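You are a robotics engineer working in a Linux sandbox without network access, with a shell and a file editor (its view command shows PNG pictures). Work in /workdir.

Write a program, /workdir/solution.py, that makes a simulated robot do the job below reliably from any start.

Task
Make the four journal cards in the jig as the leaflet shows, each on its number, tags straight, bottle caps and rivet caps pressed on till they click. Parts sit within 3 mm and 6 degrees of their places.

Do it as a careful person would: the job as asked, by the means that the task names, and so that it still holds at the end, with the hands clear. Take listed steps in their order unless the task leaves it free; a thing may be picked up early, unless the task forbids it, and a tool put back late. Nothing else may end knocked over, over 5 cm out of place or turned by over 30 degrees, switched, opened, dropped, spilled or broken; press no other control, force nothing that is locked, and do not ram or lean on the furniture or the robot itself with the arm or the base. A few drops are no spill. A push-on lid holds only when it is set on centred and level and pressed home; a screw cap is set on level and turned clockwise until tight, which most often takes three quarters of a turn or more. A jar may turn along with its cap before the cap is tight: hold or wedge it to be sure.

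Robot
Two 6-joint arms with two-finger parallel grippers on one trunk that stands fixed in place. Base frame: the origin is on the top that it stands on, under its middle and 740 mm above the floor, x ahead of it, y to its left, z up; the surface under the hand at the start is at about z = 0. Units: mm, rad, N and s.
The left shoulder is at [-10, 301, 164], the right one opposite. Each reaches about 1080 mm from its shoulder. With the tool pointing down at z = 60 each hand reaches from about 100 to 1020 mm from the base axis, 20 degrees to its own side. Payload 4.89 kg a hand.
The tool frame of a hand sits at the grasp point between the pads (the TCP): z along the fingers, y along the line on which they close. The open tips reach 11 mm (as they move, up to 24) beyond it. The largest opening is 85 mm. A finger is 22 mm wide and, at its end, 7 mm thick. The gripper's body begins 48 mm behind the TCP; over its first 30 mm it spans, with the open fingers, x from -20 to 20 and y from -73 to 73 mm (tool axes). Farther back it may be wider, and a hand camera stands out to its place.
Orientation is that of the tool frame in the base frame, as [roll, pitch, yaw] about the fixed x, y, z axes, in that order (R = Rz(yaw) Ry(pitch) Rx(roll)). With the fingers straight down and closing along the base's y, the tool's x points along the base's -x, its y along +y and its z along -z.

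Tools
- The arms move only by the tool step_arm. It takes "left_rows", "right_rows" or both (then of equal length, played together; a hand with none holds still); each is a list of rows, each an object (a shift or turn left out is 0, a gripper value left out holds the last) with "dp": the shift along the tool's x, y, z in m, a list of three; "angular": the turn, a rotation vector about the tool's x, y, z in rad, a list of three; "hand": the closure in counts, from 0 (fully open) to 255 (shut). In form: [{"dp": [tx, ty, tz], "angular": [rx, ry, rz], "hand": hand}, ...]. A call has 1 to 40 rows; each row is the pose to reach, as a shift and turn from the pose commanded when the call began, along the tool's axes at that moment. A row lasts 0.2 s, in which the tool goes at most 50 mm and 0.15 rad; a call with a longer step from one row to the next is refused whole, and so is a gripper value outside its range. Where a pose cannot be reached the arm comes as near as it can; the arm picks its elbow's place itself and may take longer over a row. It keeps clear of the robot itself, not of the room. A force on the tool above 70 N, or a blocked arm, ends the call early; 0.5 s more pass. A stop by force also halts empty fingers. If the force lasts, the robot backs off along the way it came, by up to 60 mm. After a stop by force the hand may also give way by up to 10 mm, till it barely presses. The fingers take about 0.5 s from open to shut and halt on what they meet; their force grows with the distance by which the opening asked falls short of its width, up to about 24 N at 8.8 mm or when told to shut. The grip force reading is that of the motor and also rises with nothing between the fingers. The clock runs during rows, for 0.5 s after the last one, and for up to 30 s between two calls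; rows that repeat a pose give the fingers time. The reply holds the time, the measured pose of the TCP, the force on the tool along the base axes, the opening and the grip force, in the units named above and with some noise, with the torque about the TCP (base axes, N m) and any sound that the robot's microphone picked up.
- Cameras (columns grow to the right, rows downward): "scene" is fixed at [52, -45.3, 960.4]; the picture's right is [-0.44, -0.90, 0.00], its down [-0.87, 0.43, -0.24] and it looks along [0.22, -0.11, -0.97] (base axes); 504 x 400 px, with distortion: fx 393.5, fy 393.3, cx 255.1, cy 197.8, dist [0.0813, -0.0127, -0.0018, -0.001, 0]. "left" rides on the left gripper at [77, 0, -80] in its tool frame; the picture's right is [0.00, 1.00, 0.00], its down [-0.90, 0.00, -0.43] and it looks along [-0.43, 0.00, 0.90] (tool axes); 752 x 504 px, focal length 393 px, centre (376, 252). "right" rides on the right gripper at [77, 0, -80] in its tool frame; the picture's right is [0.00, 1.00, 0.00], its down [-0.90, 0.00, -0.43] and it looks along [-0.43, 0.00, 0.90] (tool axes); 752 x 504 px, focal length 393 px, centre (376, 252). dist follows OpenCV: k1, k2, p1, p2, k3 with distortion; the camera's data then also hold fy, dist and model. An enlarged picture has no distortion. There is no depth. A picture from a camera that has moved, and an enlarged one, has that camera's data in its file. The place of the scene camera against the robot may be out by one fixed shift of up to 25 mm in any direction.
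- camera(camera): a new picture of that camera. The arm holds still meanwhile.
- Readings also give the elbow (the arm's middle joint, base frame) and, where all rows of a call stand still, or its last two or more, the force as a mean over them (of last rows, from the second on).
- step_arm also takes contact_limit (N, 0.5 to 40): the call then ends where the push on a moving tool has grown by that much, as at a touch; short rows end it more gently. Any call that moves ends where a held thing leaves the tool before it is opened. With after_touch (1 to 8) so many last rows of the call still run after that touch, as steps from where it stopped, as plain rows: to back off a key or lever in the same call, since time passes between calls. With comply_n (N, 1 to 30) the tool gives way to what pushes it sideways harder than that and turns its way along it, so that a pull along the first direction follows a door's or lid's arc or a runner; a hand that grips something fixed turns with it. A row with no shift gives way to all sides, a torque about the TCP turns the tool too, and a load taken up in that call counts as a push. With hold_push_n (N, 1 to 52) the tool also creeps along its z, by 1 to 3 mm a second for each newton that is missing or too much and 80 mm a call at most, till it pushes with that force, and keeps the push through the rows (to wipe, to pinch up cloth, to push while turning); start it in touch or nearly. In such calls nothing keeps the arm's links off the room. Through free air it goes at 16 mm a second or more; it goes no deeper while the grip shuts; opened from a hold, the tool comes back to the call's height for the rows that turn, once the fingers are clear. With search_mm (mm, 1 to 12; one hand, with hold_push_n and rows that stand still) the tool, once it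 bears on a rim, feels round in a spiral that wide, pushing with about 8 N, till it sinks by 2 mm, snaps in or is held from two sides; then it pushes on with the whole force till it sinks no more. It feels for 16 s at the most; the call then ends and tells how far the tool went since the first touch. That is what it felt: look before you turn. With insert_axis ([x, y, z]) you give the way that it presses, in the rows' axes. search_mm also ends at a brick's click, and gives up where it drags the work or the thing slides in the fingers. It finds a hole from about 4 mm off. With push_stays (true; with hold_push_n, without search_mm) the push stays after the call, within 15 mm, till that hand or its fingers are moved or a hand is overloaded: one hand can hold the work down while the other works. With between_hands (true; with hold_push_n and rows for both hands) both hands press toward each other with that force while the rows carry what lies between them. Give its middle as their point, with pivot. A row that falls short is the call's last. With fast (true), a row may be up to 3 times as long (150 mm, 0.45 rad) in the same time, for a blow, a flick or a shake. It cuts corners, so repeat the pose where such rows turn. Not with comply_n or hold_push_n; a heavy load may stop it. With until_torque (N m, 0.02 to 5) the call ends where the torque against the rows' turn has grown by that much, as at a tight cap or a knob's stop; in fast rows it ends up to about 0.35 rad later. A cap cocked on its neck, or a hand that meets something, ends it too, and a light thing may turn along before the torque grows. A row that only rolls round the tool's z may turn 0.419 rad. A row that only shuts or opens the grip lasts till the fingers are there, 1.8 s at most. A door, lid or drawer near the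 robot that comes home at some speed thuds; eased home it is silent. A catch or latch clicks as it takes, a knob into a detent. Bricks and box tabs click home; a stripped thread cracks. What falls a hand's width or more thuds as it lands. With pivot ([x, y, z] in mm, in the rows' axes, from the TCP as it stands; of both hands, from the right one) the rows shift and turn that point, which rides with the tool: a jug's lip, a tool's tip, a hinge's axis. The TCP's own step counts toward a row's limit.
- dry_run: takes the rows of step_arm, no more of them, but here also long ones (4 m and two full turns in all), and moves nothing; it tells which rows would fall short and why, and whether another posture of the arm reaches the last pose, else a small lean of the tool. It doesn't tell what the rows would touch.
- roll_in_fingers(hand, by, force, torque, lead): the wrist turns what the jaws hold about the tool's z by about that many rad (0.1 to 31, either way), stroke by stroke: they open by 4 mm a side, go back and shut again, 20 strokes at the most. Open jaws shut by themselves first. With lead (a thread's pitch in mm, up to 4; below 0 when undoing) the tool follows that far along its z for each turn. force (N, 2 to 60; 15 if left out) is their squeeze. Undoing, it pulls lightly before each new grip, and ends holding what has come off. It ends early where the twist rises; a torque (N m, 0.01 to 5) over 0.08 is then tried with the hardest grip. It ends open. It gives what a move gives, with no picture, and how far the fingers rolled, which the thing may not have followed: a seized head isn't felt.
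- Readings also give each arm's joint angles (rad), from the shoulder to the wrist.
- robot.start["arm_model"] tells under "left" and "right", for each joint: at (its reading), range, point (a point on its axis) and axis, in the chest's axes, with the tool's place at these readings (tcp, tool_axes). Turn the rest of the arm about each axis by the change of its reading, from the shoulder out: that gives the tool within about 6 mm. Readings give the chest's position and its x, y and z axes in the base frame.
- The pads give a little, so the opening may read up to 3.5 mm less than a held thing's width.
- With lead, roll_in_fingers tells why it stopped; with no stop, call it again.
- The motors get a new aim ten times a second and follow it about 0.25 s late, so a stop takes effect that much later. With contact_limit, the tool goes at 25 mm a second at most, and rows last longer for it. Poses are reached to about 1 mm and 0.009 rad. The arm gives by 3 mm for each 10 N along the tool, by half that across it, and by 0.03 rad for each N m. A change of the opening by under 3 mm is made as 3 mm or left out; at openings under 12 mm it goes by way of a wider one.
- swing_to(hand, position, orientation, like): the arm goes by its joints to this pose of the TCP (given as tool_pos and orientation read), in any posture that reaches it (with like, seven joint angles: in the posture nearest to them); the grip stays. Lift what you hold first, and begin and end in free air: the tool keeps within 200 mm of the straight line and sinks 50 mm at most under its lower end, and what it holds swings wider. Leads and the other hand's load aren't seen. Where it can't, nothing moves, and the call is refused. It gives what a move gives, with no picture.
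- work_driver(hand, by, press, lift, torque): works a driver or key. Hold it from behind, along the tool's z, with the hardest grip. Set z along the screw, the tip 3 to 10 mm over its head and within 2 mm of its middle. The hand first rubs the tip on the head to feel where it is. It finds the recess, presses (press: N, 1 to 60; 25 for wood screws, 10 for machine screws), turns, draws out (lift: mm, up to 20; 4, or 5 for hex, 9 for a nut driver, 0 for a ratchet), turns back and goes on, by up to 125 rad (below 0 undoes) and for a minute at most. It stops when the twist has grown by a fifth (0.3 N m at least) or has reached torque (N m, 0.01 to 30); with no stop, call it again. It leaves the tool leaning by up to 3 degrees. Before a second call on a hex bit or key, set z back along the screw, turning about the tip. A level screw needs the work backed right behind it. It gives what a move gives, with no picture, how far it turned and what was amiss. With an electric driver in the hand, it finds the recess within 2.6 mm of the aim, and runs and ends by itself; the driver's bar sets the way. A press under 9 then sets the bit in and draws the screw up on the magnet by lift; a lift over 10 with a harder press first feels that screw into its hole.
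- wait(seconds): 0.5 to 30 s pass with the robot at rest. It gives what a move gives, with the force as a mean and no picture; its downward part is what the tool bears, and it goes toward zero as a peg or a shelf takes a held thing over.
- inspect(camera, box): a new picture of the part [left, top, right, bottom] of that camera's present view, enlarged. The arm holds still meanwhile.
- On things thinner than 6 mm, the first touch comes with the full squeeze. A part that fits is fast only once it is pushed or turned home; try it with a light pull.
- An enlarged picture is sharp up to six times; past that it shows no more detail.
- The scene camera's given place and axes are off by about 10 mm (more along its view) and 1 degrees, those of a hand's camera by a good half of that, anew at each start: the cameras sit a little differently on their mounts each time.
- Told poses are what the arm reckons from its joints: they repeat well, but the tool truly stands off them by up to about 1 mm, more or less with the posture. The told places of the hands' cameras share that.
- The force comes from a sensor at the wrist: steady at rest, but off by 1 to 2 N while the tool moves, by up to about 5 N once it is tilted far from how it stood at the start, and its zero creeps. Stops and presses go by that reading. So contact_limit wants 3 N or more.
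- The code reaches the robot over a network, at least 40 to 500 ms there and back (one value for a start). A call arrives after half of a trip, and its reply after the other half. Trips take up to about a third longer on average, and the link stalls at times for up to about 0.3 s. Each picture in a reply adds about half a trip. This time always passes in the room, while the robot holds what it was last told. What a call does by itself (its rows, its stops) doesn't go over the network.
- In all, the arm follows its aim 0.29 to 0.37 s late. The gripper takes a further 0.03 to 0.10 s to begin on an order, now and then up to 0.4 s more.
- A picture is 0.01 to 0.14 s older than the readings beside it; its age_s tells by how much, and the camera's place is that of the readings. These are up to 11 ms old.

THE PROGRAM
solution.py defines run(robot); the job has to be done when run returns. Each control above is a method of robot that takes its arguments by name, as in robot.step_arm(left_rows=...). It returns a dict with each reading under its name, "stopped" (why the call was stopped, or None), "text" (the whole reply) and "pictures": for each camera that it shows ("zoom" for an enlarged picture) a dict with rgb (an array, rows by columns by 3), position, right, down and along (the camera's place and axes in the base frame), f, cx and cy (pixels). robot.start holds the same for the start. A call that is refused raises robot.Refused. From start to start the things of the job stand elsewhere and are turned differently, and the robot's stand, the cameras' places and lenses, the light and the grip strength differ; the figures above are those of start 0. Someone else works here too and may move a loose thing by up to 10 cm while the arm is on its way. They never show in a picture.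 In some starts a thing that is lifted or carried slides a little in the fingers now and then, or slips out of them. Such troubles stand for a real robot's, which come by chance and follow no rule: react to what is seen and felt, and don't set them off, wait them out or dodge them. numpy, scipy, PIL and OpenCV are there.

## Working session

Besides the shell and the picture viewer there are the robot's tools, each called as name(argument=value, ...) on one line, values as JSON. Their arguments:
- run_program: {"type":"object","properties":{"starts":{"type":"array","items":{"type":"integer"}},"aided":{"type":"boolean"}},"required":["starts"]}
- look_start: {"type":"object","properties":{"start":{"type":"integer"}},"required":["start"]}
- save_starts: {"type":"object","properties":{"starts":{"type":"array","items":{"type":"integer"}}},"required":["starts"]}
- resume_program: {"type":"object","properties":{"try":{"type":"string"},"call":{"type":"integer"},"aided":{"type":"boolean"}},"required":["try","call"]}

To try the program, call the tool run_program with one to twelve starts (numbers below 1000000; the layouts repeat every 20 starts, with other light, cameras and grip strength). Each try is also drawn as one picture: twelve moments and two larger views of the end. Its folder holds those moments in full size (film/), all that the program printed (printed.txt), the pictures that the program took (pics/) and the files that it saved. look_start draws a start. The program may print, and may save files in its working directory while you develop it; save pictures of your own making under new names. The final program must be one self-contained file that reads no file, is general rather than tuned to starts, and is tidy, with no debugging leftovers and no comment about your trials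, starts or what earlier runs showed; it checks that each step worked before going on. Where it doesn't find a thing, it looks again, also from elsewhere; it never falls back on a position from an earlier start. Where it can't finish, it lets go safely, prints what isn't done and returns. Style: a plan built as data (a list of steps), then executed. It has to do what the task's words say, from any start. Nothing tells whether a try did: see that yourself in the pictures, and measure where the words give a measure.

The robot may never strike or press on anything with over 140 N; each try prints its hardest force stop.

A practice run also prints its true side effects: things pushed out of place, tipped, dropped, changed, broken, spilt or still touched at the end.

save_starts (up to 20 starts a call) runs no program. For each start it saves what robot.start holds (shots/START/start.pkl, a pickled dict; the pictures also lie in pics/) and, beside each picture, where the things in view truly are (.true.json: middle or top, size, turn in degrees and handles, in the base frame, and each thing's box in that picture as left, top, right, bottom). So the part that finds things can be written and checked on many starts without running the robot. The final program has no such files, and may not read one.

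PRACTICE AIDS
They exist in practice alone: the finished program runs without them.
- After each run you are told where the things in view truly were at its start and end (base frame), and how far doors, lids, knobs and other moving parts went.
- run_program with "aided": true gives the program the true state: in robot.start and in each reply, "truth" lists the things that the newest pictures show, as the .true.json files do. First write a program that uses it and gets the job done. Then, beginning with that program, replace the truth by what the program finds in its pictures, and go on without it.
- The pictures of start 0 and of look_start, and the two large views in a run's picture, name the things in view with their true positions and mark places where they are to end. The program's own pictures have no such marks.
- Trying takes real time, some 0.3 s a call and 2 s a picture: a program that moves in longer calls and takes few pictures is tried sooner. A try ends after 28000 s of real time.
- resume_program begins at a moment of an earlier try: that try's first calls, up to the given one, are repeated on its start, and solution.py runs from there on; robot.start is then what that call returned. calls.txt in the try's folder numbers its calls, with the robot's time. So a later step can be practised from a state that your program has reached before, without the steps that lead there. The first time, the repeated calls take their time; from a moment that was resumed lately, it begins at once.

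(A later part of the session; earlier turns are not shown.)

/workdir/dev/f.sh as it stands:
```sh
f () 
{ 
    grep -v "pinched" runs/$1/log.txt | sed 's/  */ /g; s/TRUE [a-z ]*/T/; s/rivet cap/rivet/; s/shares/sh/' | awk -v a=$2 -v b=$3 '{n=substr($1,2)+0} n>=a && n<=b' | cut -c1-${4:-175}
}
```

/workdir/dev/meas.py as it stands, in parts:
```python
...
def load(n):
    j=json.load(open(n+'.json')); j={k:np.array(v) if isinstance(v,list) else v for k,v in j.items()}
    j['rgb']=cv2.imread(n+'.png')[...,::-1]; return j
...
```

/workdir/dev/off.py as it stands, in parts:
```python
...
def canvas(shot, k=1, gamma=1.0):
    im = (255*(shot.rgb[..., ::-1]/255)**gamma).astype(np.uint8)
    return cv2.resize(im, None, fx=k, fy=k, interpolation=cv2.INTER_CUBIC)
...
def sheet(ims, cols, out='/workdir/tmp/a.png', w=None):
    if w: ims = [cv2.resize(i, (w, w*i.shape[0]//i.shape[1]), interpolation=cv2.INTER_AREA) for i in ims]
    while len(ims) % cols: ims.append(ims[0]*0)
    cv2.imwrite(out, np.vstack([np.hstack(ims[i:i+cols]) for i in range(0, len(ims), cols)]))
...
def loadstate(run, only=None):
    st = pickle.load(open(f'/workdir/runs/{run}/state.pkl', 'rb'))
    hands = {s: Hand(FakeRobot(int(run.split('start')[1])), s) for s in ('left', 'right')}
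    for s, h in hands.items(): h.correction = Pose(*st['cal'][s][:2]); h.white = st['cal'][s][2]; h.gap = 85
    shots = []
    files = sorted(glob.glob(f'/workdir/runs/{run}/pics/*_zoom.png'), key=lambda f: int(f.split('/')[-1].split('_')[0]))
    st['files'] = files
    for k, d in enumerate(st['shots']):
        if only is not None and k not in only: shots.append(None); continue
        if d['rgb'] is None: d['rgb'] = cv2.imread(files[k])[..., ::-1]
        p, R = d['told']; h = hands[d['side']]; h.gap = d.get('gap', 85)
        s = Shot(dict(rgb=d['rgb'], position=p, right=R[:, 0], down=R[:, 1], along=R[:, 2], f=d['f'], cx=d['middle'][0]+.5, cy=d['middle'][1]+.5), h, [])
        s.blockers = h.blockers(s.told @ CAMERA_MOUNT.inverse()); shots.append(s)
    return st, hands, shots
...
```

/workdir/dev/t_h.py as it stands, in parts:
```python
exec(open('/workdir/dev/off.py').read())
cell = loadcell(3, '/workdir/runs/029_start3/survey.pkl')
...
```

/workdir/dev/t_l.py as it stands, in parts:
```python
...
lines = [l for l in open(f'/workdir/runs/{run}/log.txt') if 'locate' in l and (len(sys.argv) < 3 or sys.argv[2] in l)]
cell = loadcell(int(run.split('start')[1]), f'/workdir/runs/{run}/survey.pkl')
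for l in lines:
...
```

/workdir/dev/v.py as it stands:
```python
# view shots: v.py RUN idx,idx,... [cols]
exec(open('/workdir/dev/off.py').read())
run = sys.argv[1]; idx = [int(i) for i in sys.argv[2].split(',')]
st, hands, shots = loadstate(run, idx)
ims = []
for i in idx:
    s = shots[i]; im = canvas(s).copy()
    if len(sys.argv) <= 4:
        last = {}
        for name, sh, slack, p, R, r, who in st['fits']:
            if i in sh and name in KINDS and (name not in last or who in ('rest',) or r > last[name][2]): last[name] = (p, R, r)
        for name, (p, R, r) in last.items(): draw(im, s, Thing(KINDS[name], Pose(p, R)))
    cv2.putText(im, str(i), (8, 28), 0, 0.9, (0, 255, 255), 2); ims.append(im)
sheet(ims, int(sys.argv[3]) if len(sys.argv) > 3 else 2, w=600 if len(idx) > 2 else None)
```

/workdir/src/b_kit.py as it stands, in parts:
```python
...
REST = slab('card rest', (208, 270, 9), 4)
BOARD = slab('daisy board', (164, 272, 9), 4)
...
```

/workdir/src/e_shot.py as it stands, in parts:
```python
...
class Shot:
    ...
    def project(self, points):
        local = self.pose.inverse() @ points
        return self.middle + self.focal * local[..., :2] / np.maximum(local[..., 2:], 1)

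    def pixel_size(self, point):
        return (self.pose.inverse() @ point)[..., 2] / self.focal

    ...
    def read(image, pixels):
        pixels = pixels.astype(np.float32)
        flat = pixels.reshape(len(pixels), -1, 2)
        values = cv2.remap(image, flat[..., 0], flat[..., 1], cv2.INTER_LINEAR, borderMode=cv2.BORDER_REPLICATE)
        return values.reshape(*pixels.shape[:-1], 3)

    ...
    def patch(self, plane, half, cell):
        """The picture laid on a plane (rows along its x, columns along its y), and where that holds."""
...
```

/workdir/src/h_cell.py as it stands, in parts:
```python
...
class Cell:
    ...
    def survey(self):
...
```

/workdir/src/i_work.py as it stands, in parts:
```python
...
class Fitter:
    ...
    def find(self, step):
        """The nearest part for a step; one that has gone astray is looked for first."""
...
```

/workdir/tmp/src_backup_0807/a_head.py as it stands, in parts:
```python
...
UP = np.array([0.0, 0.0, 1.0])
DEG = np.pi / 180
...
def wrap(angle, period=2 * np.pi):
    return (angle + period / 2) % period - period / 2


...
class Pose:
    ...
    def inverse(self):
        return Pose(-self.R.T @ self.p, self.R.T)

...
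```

```bash
cd /workdir && python - <<'E'
import glob,re
for f in sorted(glob.glob('runs/0[23]*/log.txt')):
    L=open(f).read().split('\n'); dirty=False; out=[]
    for i,l in enumerate(L):
        if '==' in l and 'FAILED' not in l: dirty=False
        if any(w in l for w in ('INJECTED','left the tool','dragged','landing','review')): dirty=True
        if ('not where it was' in l or 'squarely' in l) and 'TROUBLE' in l and not dirty:
            nxt=next((m for m in L[i:i+8] if 'search found' in m),'')
            prev=next((m for m in L[i::-1] if 'locate' in m),'')
            out.append(re.sub(' +',' ',l[:l.index('|')].replace('!! TROUBLE Trouble','')+prev[prev.find('was'):][:30]+' -> '+nxt[nxt.find('found')+6:][:45])); dirty=True
    if out and len(L)>100: print(f.split('/')[1], *out[:3], sep='\n   ')
E
python dev/v.py 033_start8 $(python - <<'E'
import pickle
st=pickle.load(open('/workdir/runs/033_start8/state.pkl','rb'))
import re
L=[l for l in open('/workdir/runs/033_start8/log.txt') if 'search found tag' in l]
k=int(L[0].split('shot')[-1]); print(f'{k-1},{k}')
E
) 2 raw
```

```text
021_start19
   [62 126s] the card 3 is not where it was was [338. 147.5 17. ] shares -> card 8 [335.76 148.68 12. ] yaw -92.5 tilt 
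021_start2
   [462 830s] the rivet cap is not where it was was [ 591.09 -400.49 4. ] -> rivet cap [ 585.01 -396.69 12. ] yaw 0.4 t
   [1668 2832s] the rivet cap is not where it was was [ 370.01 -228.29 26.5 ] -> rivet cap [ 263.92 -110.83 12. ] yaw -0.1 
033_start11
   [642 1637s] the tag is not where it was was [ 403.56 -222.3 14.43] -> tag [ 417.14 -249.05 9. ] yaw -93.8 tilt 
033_start5
   [844 2039s] the rivet cap is not where it was was [ 332.14 -575.61 4. ] -> rivet cap [ 276.21 -425.32 26. ] yaw -0.0 
```

View /workdir/tmp/a.png

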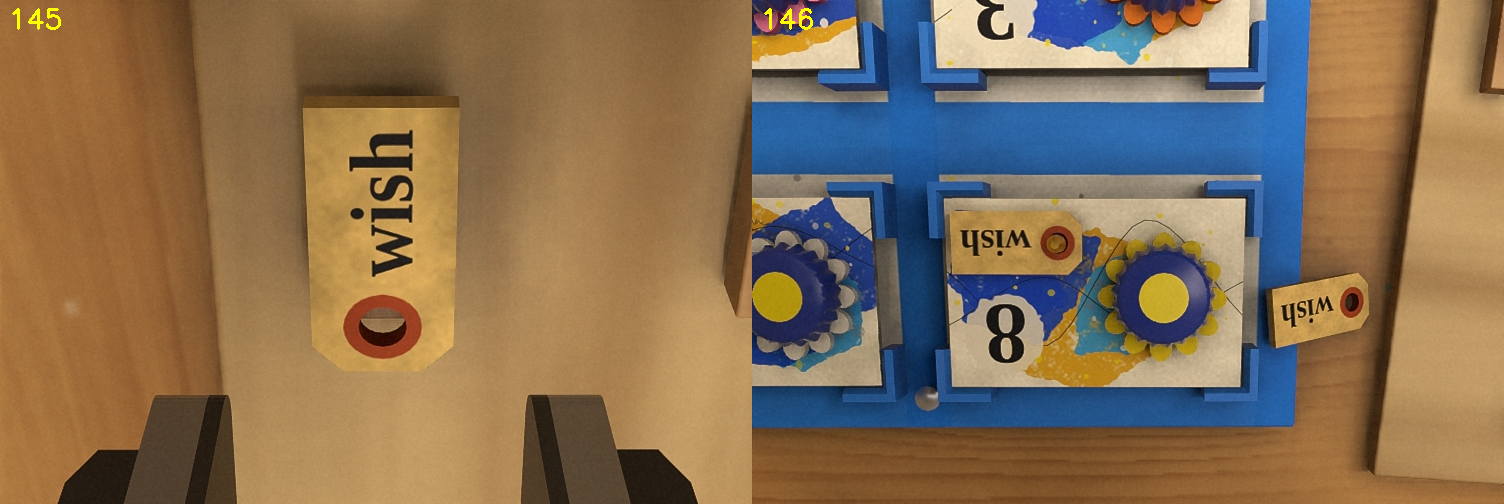

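```bash
cd /workdir && cat > dev/t_r.py <<'E'
exec(open('/workdir/dev/off.py').read())
run='033_start1'
st = pickle.load(open(f'/workdir/runs/{run}/state.pkl', 'rb'))
sv = pickle.load(open(f'/workdir/runs/{run}/survey.pkl', 'rb'))
rest = [Pose(p,R) for p,R,s,r in sv['solids'] if tuple(s)==REST.size][0]; board=[Pose(p,R) for p,R,s,r in sv['solids'] if tuple(s)==BOARD.size][0]
ims=[]
for P in (rest, board):
    c=[(np.linalg.norm(d['told'][0][:2]-P.p[:2]),k) for k,d in enumerate(st['shots']) if 379<d['n']<436 and d['told'][0][2]>300]
    k=min(c)[1]; _,hands,shots=loadstate(run,[k]); s=shots[k]
    im,_=s.patch(P@Pose(17*UP),(120,150),1/3); im=np.ascontiguousarray(im[...,::-1].astype(np.uint8))
    for n,p,R,l in sv['things']:
        q=P.inverse()@p
        if abs(q[0])<120 and abs(q[1])<150:
            print(n,q, round(wrap(Pose(p,R).yaw-P.yaw)/DEG,1)); cv2.circle(im,(int(450+3*q[1]),int(360+3*q[0])),3,(0,0,255),-1)
    ims.append(im)
sheet(ims,2)
E
python dev/t_r.py; . dev/f.sh;  f 033_start5 838 870 185 | head -12
```

```text
card [ 59.96 -90.09  17.  ] 1.2
card [-52.08 -92.39  17.  ] 1.2
card [57.88 -4.04 17.  ] 1.2
card [-54.03  -6.38  17.  ] 1.2
tag [-44.5   61.69  17.  ] 1.0
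tag [ 44.57 113.69  17.  ] 1.3
tag [45.62 63.53 17.  ] 1.1
tag [-45.53 111.83  17.  ] 1.3
daisy [-62.67 -34.38  17.  ] 0.1
daisy [ -62.57 -102.45   17.  ] 0.1
daisy [-62.22 101.48  17.  ] 0.0
daisy [-62.28  33.44  17.  ] 0.0
bottle cap [  3.2  -34.25  15.  ] 0.0
bottle cap [   3.33 -102.15   15.  ] 0.0
bottle cap [  3.76 101.49  15.  ] 0.0
bottle cap [ 3.73 33.56 15.  ] 0.0
[839 2026s] heard snap
[839 2026s] feel 20 True settled [ 0.12 -0.09 0.67] 1 end [ 0.42 -0.19 12.97] z 60.0 F [0.2 0.1 1.9]
[840 2028s] == rivet on card 5 
[844 2039s] locate False rivet [ 332.14 -575.61 4. ] yaw 0.2 tilt 0.0 was [ 332.14 -575.61 4. ] sh [0.97, 0.96, 0.96] 559 shots [233, 234] T[420.0, -671.0, 14.0] yaw -95.0 tilt 0
[844 2039s] !! TROUBLE Trouble the rivet is not where it was | gap 85.2 at [ 339. -575.7 157. ]
[866 2100s] search found rivet [ 276.21 -425.32 26. ] yaw -0.0 tilt 0.0 T[147.0, -638.0, 5.0] yaw -38.0 tilt 0 shot 243
```

View /workdir/tmp/a.png

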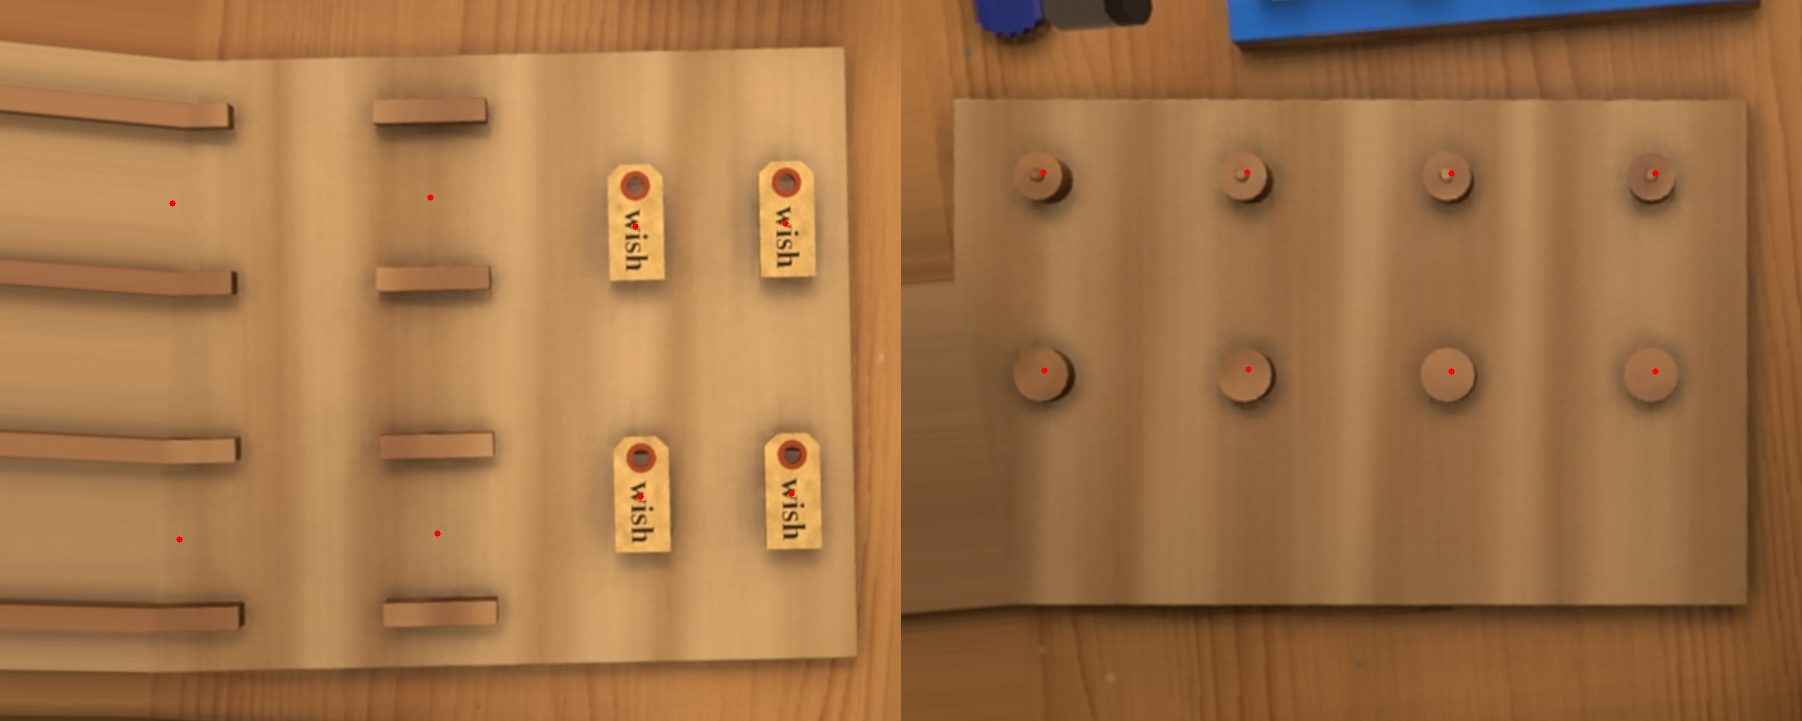

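```bash
cd /workdir && . dev/f.sh; f 033_start5 866 990 150 | grep -E "locate|search|==" | head -14; f 033_start1 176 200 170 | grep -E "locate|search|choose|gauge"; grep -n "search found bottle\|locate True bottle" runs/033_start14/log.txt | sed -n '1,12p' | cut -c1-210; python - <<'E'
import pickle
for run,n in (('033_start1',379),('033_start5',668),('033_start17',717),('033_start14',352)):
    st=pickle.load(open(f'/workdir/runs/{run}/state.pkl','rb'))
    print(run,[k for k,d in enumerate(st['shots']) if n<=d['n']<n+7])
E
```

```text
[866 2100s] search found rivet [ 276.21 -425.32 26. ] yaw -0.0 tilt 0.0 T[147.0, -638.0, 5.0] yaw -38.0 tilt 0 shot 243
[871 2114s] locate True rivet [ 278.81 -421.03 26.5 ] yaw -146.7 tilt 90.0 was [ 276.21 -425.32 26. ] sh [0.7, 0.67, 0.64] 859 shots [244, 245] T[147.
[875 2155s] locate True rivet [ 272.72 -431.15 26.5 ] yaw 95.2 tilt 90.0 was [ 278.81 -421.03 26.5 ] sh [0.68, 0.67, 0.66] 864 shots [246, 247] T[147.
[879 2189s] locate True rivet [ 273.85 -427.87 31.94] yaw -111.0 tilt 116.6 was [ 272.72 -431.15 26.5 ] sh [0.68, 0.68, 0.68] 859 shots [248, 249] T[1
[884 2230s] locate True rivet [ 275.79 -421.36 31.94] yaw 121.6 tilt 116.6 was [ 273.85 -427.87 31.94] sh [0.71, 0.69, 0.68] 918 shots [250, 251] T[14
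[888 2266s] locate True rivet [ 274.96 -417.81 39.94] yaw 65.1 tilt 116.6 was [ 275.79 -421.36 31.94] sh [0.78, 0.76, 0.76] 869 shots [252, 253] T[147
[893 2306s] locate True rivet [ 272.94 -415.74 18.5 ] yaw -111.1 tilt 90.0 was [ 274.96 -417.81 39.94] sh [0.75, 0.74, 0.73] 912 shots [254, 255] T[14
[897 2342s] locate True rivet [ 269.06 -426.51 28.94] yaw -156.0 tilt 116.6 was [ 272.94 -415.74 18.5 ] sh [0.83, 0.73, 0.72] 708 shots [256, 257] T[1
[901 2373s] locate True rivet [ 275.17 -420.81 29.5 ] yaw 70.7 tilt 90.0 was [ 269.06 -426.51 28.94] sh [0.7, 0.69, 0.69] 868 shots [258, 259] T[147.0
[905 2407s] locate True rivet [ 272.54 -428.46 29.5 ] yaw -103.2 tilt 90.0 was [ 275.17 -420.81 29.5 ] sh [0.71, 0.7, 0.7] 869 shots [260, 261] T[147.
[910 2445s] locate True rivet [ 277.66 -419.24 37.5 ] yaw 146.2 tilt 90.0 was [ 272.54 -428.46 29.5 ] sh [0.68, 0.65, 0.64] 857 shots [262, 263] T[147
[914 2481s] locate True rivet [ 272.33 -429. 26.5 ] yaw 87.6 tilt 90.0 was [ 277.66 -419.24 37.5 ] sh [0.8, 0.74, 0.72] 914 shots [264, 265] T[147.0, 
[918 2516s] locate True rivet [ 279.3 -425.63 37.5 ] yaw -93.1 tilt 90.0 was [ 272.33 -429. 26.5 ] sh [0.7, 0.67, 0.67] 859 shots [266, 267] T[147.0, 
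[922 2552s] locate True rivet [ 275.55 -427.08 28.94] yaw -99.7 tilt 116.6 was [ 279.3 -425.63 37.5 ] sh [0.74, 0.73, 0.71] 915 shots [268, 269] T[147
[179 346s] search found daisy yellow [ 297.96 -296.67 0. ] yaw -96.4 tilt 0.0 T[297.0, -296.0, 9.0] yaw 52.0 tilt 156 shot 57
[183 355s] locate True daisy yellow [ 298.29 -296.29 8.04] yaw -95.8 tilt 23.8 was [ 297.96 -296.67 0. ] sh [0.98, 0.98, 0.98] 43 shots [58, 59] T[297.0, -296.0, 9.0] yaw
[183 355s] choose left cost 5.1 lean 18 cam down yaw 100 depth -4.5 direct [ 298.29 -296.29 8.04] cpu 0.2
[187 364s] locate True daisy yellow [ 297.75 -295.45 8.34] yaw -95.8 tilt 23.7 was [ 298.29 -296.29 8.04] sh [1.0, 1.0, 1.0] 45 shots [60, 61] T[297.0, -296.0, 9.0] yaw 5
[196 379s] gauge d_tool [-1.37 0.7 -0.14] rot [-0.95 1.68 -1.16] sh [0.71, 0.82, 0.86] shot 63 carried [383.41 -89.58 59.36] yaw -89.1 tilt 1.8 T[383.0, -91.0, 60.0] yaw 
109:[294 659s]   locate True bottle cap [ 383.92 -703.97   15.  ] yaw -90.1 tilt 0.0 was [ 384.08 -703.7    15.  ] shares [0.68, 0.68, 0.31] 6 shots [99, 100]  TRUE navy bottle cap [316.0, -703.0, 19.0] yaw -90
117:[307 682s]   search found bottle cap [ 331.92 -510.57   12.  ] yaw 0.8 tilt 0.0  TRUE navy bottle cap [316.0, -703.0, 19.0] yaw -90.0 tilt 0 shot 101
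118:[311 691s]   locate True bottle cap [ 332.77 -510.35   12.  ] yaw 0.8 tilt 0.0 was [ 331.92 -510.57   12.  ] shares [0.84, 0.84, 0.35] 8 shots [102, 103]  TRUE navy bottle cap [316.0, -703.0, 19.0] yaw -90.
120:[315 700s]   locate True bottle cap [ 332.99 -510.57   12.  ] yaw 0.8 tilt 0.0 was [ 332.77 -510.35   12.  ] shares [0.77, 0.77, 0.32] 8 shots [104, 105]  TRUE navy bottle cap [316.0, -703.0, 19.0] yaw -90.
131:[341 746s]   locate True bottle cap [ 315.77 -704.02   15.  ] yaw -90.1 tilt 0.0 was [ 316.08 -703.58   15.  ] shares [0.79, 0.79, 0.28] 6 shots [109, 110]  TRUE navy bottle cap [316.0, -703.0, 19.0] yaw -9
145:[413 913s]   locate True bottle cap [ 248.3  -703.87   15.  ] yaw -90.1 tilt 0.0 was [ 248.24 -703.47   15.  ] shares [0.71, 0.71, 0.32] 6 shots [140, 141]  TRUE navy bottle cap [248.0, -703.0, 19.0] yaw -9
156:[443 976s]   locate True bottle cap [ 452.32 -703.78   15.  ] yaw -90.1 tilt 0.0 was [ 451.98 -703.82   15.  ] shares [0.7, 0.7, 0.34] 6 shots [145, 146]  TRUE navy bottle cap [286.0, -463.0, 23.0] yaw 34.0
167:[458 1007s]   search found bottle cap [ 338.24 -514.79   12.  ] yaw -0.6 tilt 0.0  TRUE navy bottle cap [286.0, -463.0, 23.0] yaw 34.0 tilt 138 shot 150
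168:[462 1018s]   locate True bottle cap [ 338.04 -514.81   12.  ] yaw -0.6 tilt 0.0 was [ 338.24 -514.79   12.  ] shares [0.84, 0.84, 0.35] 8 shots [151, 152]  TRUE navy bottle cap [286.0, -463.0, 23.0] yaw 34
170:[466 1034s]   locate True bottle cap [ 337.85 -515.07   12.  ] yaw -0.6 tilt 0.0 was [ 338.04 -514.81   12.  ] shares [0.76, 0.76, 0.33] 8 shots [153, 154]  TRUE navy bottle cap [286.0, -463.0, 23.0] yaw 34
033_start1 [106, 107, 108, 109]
033_start5 [178, 179, 180, 181]
033_start17 [231, 232, 233, 234]
033_start14 [112, 113, 114, 115]
```

```bash
cd /workdir && cat > dev/crop.py <<'E'
# crop.py RUN:shot:x,y,z:half ...
exec(open('/workdir/dev/off.py').read())
ims=[]
for a in sys.argv[1:]:
    run,k,p,h=a.split(':'); k=int(k); st,hands,shots=loadstate(run,[k]); s=shots[k]; p=np.array(eval(p),float)
    u,v=s.project(p); r=float(h)/s.pixel_size(p); M=np.array([[200/r,0,200-200/r*u],[0,200/r,200-200/r*v]])
    im=cv2.warpAffine(canvas(s),M,(400,400),flags=cv2.INTER_CUBIC); cv2.putText(im,f'{run[-2:]}:{k}',(8,28),0,0.8,(0,255,255),2); ims.append(im)
sheet(ims,4)
E
python dev/crop.py 033_start1:106:170,-252,4:30 033_start1:107:170,-252,4:30 033_start5:178:336,-395,16:30 033_start14:112:286,-463,23:30 033_start17:231:340,-90,14:30 033_start1:59:297,-296,9:30 033_start5:233:332,-575,10:20 033_start5:245:276,-425,28:20
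```

```text
(no output)
```

View /workdir/tmp/a.png

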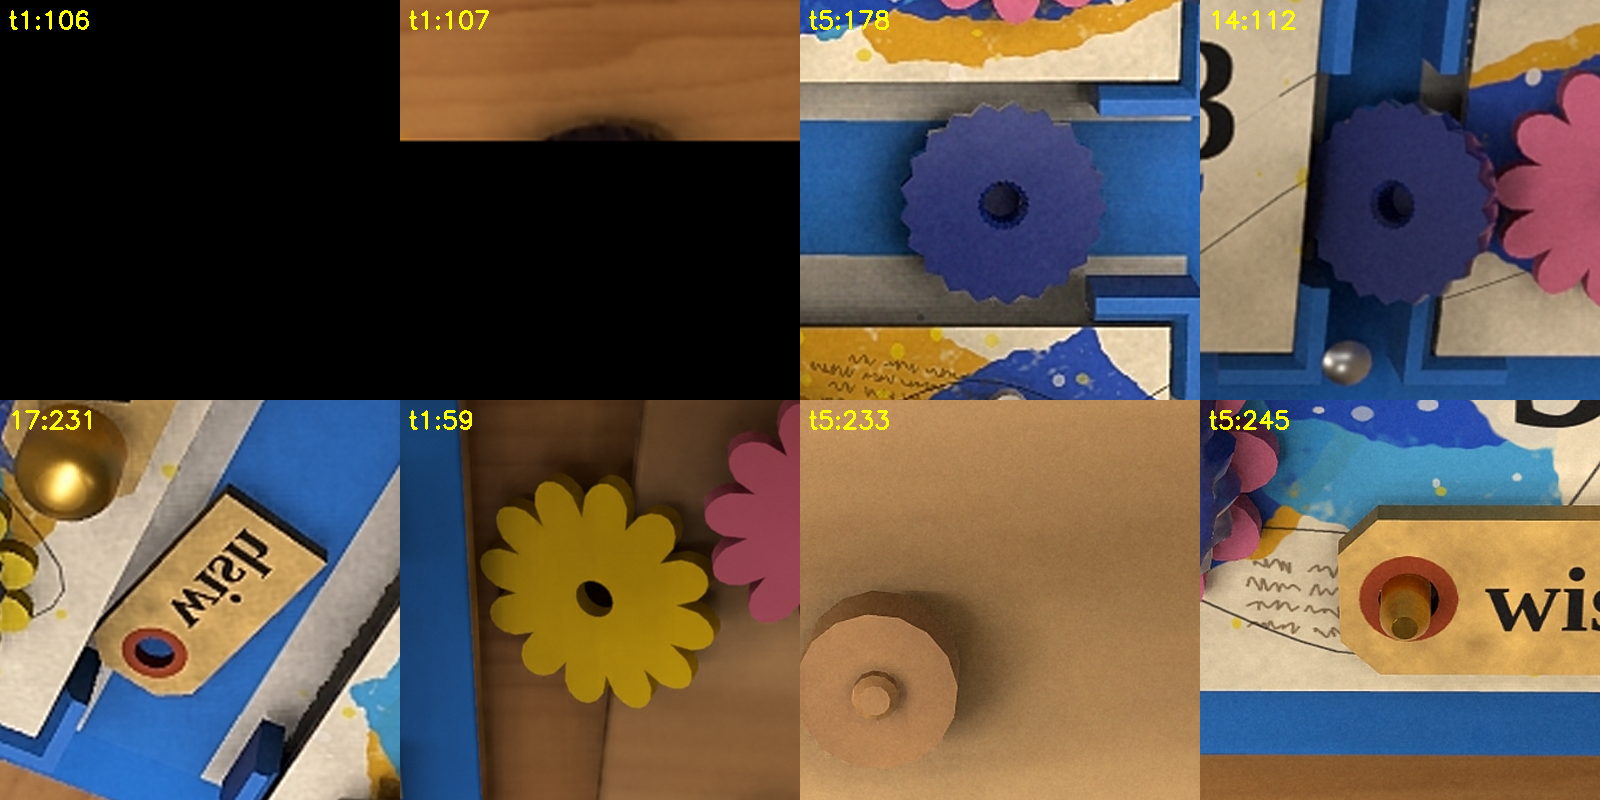

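```bash
cd /workdir && . dev/f.sh; f 033_start14 526 705 180 | grep -v "TROUBLE Dropped\|feel" | sed 's/ was \[[^]]*\]//' | head -60 | cut -c1-165;  f 033_start11 1262 1276 180 | tail -6
```

```text
[526 1136s] INJECTED drop of tag at [274.3, -431.3, 70.3] 
[528 1144s] == card 3 review
[530 1149s] LANDED wish tag [275.0, -438.0, 25.0] yaw -90.0 tilt 3 [23.0, 28.0]
[532 1156s] locate True card 3 [ 289.58 -404.97 20. ] yaw -90.0 tilt 0.0 sh [0.93, 0.93] 2 shots [167, 168] T[290.0, -405.0, 26.0] yaw -90.0 tilt 0
[532 1156s] seated True [ 1.39 0.32 -0. ] yaw -0.2 tilt 0.0 share 0.93 shot 168 T[290.0, -405.0, 26.0] yaw -90.0 tilt 0
[534 1164s] search found tag [ 274.72 -437.19 23. ] yaw -90.6 tilt 0.0 T[275.0, -438.0, 25.0] yaw -90.0 tilt 3 shot 169
[538 1173s] locate True tag [ 274.6 -438.13 23. ] yaw -91.1 tilt 0.0 sh [0.81, 0.81, 0.78] 10 shots [170, 171] T[275.0, -438.0, 25.0] yaw -90.0 tilt 3
[538 1173s] seated False [10.17 0.04 -0. ] yaw -1.1 tilt 0.0 share 0.27 shot 171 T[275.0, -438.0, 25.0] yaw -90.0 tilt 3
[538 1173s] choose right cost 9.0 lean 18 cam down yaw -5 depth 2.8 HAUL [-60. 0. 0.] [ 274.6 -438.13 23. ] cpu 8.3
[542 1188s] locate True tag [ 276.08 -438.29 25. ] yaw -91.5 tilt 0.0 sh [0.77, 0.77, 0.77] 10 shots [172, 173] T[275.0, -438.0, 25.0] yaw -90.0 tilt 3
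[542 1188s] seated False [10.33 1.52 2. ] yaw -1.5 tilt 0.0 share 0.23 shot 173 T[275.0, -438.0, 25.0] yaw -90.0 tilt 3
[546 1199s] right hand out of reach, approached as far as the arm can: row 19 (row 19: the arm would meet the robot's body; short by 1.0 mm and 0.0 rad)
[548 1203s] dragged [-60. 0. 0.] to [ 212.83 -438.77 25. ]
[552 1218s] locate False tag [ 212.83 -438.77 25. ] yaw -91.5 tilt 0.0 sh [0.55, 0.55, 0.54] 88 shots [174, 175] T[269.0, -438.0, 25.0] yaw -92.0 tilt 3
[552 1218s] !! TROUBLE Trouble the tag is not where it was | gap 85.0 at [ 282.1 -439.1 159.7]
[552 1218s] == card 3 review
[556 1249s] locate True card 3 [ 288.72 -404.84 20. ] yaw -90.0 tilt 0.0 sh [0.68, 0.68, 0.41] 10 shots [176, 177] T[289.0, -405.0, 26.0] yaw -90.0 tilt 
[556 1249s] seated True [ 1.26 -0.53 -0. ] yaw -0.2 tilt 0.0 share 0.37 shot 177 T[289.0, -405.0, 26.0] yaw -90.0 tilt 0
[558 1253s] search found tag [ 269.49 -438.14 23. ] yaw -91.3 tilt 0.0 T[269.0, -438.0, 25.0] yaw -92.0 tilt 3 shot 178
[562 1262s] locate True tag [ 269.65 -438.3 25. ] yaw -92.3 tilt 0.0 sh [0.84, 0.84, 0.82] 10 shots [179, 180] T[269.0, -438.0, 25.0] yaw -92.0 tilt 3
[562 1262s] seated False [10.47 -4.06 2. ] yaw -2.2 tilt 0.0 share 0.21 shot 180 T[269.0, -438.0, 25.0] yaw -92.0 tilt 3
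[562 1262s] choose left cost 5.9 lean 6 cam down yaw 88 depth -2.6 direct [ 269.65 -438.3 25. ] cpu 0.2
[568 1280s] locate True tag [ 268.96 -435.95 25. ] yaw -92.7 tilt 0.0 sh [0.79, 0.79, 0.78] 10 shots [181, 182] T[269.0, -438.0, 25.0] yaw -92.0 tilt 3
[568 1280s] seated False [ 8.12 -4.74 2. ] yaw -2.7 tilt 0.0 share 0.31 shot 182 T[269.0, -438.0, 25.0] yaw -92.0 tilt 3
[576 1296s] !! TROUBLE Trouble the fingers did not close squarely on the tag | gap 27.6 at [ 271.7 -428.2 51.5]
[577 1298s] == card 3 review
[581 1311s] locate True card 3 [ 288.93 -403.86 20. ] yaw -89.8 tilt 0.0 sh [0.71, 0.71, 0.36] 10 shots [183, 184] T[289.0, -405.0, 26.0] yaw -90.0 tilt 
[581 1311s] seated True [ 0.27 -0.32 0. ] yaw -0.0 tilt 0.0 share 0.08 shot 184 T[289.0, -405.0, 26.0] yaw -90.0 tilt 0
[581 1311s] seated False [ 9.03 -5.07 2. ] yaw -2.9 tilt 0.0 share 0.08 shot 184 T[269.0, -438.0, 26.0] yaw -91.0 tilt 3
[581 1311s] choose left cost 5.1 lean 6 cam up yaw -93 depth -2.6 direct [ 268.96 -435.95 25. ] cpu 0.2
[585 1322s] locate True tag [ 269.21 -437.41 23. ] yaw -91.5 tilt 0.0 sh [0.87, 0.87, 0.82] 4 shots [185, 186] T[269.0, -438.0, 26.0] yaw -91.0 tilt 3
[585 1322s] seated False [10.49 -4.83 -0. ] yaw -1.6 tilt 0.0 share 0.87 shot 186 T[269.0, -438.0, 26.0] yaw -91.0 tilt 3
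[591 1335s] !! TROUBLE Trouble the fingers did not close squarely on the tag | gap 28.0 at [ 271. -429.1 50.7]
[592 1336s] == card 3 review
[596 1346s] locate True card 3 [ 289.38 -403.72 20. ] yaw -89.5 tilt 0.0 sh [0.69, 0.69, 0.37] 10 shots [187, 188] T[289.0, -405.0, 26.0] yaw -90.0 tilt 
[596 1346s] seated True [ 0.14 0.13 -0. ] yaw 0.3 tilt 0.0 share 0.11 shot 188 T[289.0, -405.0, 26.0] yaw -90.0 tilt 0
[596 1346s] seated False [10.51 -5.48 -0. ] yaw -2.0 tilt 0.0 share 0.11 shot 188 T[269.0, -438.0, 25.0] yaw -92.0 tilt 3
[596 1346s] choose left cost 5.2 lean 15 cam down yaw 69 depth 3.2 HAUL [-30. 0. 0.] [ 269.21 -437.41 23. ] cpu 13.6
[600 1365s] locate True tag [ 269.22 -436.05 25. ] yaw -92.9 tilt 0.0 sh [0.9, 0.9, 0.81] 4 shots [189, 190] T[269.0, -438.0, 25.0] yaw -92.0 tilt 3
[600 1365s] seated False [ 9.15 -5.46 2. ] yaw -3.4 tilt 0.0 share 0.9 shot 190 T[269.0, -438.0, 25.0] yaw -92.0 tilt 3
[609 1382s] dragged [-30. 0. 0.] to [ 237.29 -436.99 25. ]
[615 1400s] locate False tag [ 237.29 -436.99 25. ] yaw -92.9 tilt 0.0 sh [0.52, 0.52, 0.52] 113 shots [191, 192] T[269.0, -437.0, 25.0] yaw -86.0 tilt 3
[615 1400s] !! TROUBLE Trouble the tag is not where it was | gap 85.0 at [ 269.7 -436.4 172.7]
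[615 1400s] == card 3 review
[619 1430s] locate True card 3 [ 289.67 -404.95 20. ] yaw -89.8 tilt 0.0 sh [0.66, 0.66, 0.41] 10 shots [193, 194] T[289.0, -405.0, 26.0] yaw -90.0 tilt 
[619 1430s] seated True [ 1.37 0.41 -0. ] yaw 0.0 tilt 0.0 share 0.28 shot 194 T[289.0, -405.0, 26.0] yaw -90.0 tilt 0
[621 1434s] search found tag [ 269.68 -437.07 23. ] yaw -84.8 tilt 0.0 T[269.0, -437.0, 25.0] yaw -86.0 tilt 3 shot 195
[625 1443s] locate True tag [ 269.87 -436.99 25. ] yaw -86.0 tilt 0.0 sh [0.83, 0.83, 0.77] 10 shots [196, 197] T[269.0, -437.0, 25.0] yaw -86.0 tilt 3
[625 1443s] seated False [ 8.97 -4.9 2. ] yaw 3.8 tilt 0.0 share 0.2 shot 197 T[269.0, -437.0, 25.0] yaw -86.0 tilt 3
[625 1443s] choose left cost 7.6 lean 6 cam down yaw 94 depth -2.6 direct [ 269.87 -436.99 25. ] cpu 0.2
[630 1460s] locate True tag [ 269.08 -434.81 25. ] yaw -86.2 tilt 0.0 sh [0.84, 0.84, 0.79] 10 shots [198, 199] T[269.0, -437.0, 25.0] yaw -86.0 tilt 3
[630 1460s] seated False [ 6.78 -5.69 2. ] yaw 3.6 tilt 0.0 share 0.32 shot 199 T[269.0, -437.0, 25.0] yaw -86.0 tilt 3
[634 1470s] !! TROUBLE Trouble the fingers did not close squarely on the tag | gap 28.0 at [ 269.7 -426.9 50.7]
[635 1472s] == card 3 review
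[639 1485s] locate True card 3 [ 289.32 -403.71 20. ] yaw -89.6 tilt 0.0 sh [0.68, 0.68, 0.39] 10 shots [200, 201] T[289.0, -405.0, 26.0] yaw -90.0 tilt 
[639 1485s] seated True [ 0.13 0.07 -0. ] yaw 0.2 tilt 0.0 share 0.13 shot 201 T[289.0, -405.0, 26.0] yaw -90.0 tilt 0
[639 1485s] seated False [ 7.95 -5.47 2. ] yaw 3.4 tilt 0.0 share 0.13 shot 201 T[269.0, -437.0, 25.0] yaw -85.0 tilt 3
[639 1485s] choose left cost 7.7 lean 6 cam up yaw -86 depth -2.6 direct [ 269.08 -434.81 25. ] cpu 0.2
[643 1497s] locate True tag [ 269.13 -436.3 23. ] yaw -84.9 tilt 0.0 sh [0.86, 0.86, 0.76] 4 shots [202, 203] T[269.0, -437.0, 25.0] yaw -85.0 tilt 3
[643 1497s] seated False [ 9.44 -5.42 -0. ] yaw 4.6 tilt 0.0 share 0.86 shot 203 T[269.0, -437.0, 25.0] yaw -85.0 tilt 3
[1266 3024s] choose right cost 4.8 lean 0 cam up yaw 83 depth 2.8 HAUL [30. 0. 0.] [ 478.66 -208.77 12.73] cpu 14.0
[1270 3049s] locate True tag [ 478.39 -208.92 12.75] yaw -107.5 tilt 0.0 was [ 478.66 -208.77 12.73] sh [0.99, 0.99, 0.98] 8 shots [360, 361] T[479.0, -209.0, 14.0] yaw -107.0 tilt
[1272 3054s] feel 4 True settled [-0.19 -0.07 -0.09] 1 end [0.01 0.23 4.51] z 39.3 F [ 0. -0.3 1.3]
[1274 3057s] STOP stopped in row 8 (right hand): the force on the tool passed its limit at 70 N (the readings are from after the stop); the commanded pose is now the measured one
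[1276 3060s] dragged [30. 0. 0.] to [ 490.7 -207.69 12.75]
[1276 3060s] choose right cost 11.8 lean 18 cam down yaw -88 depth -4.0 direct [ 423.2 -160.16 17. ] cpu 0.5
```

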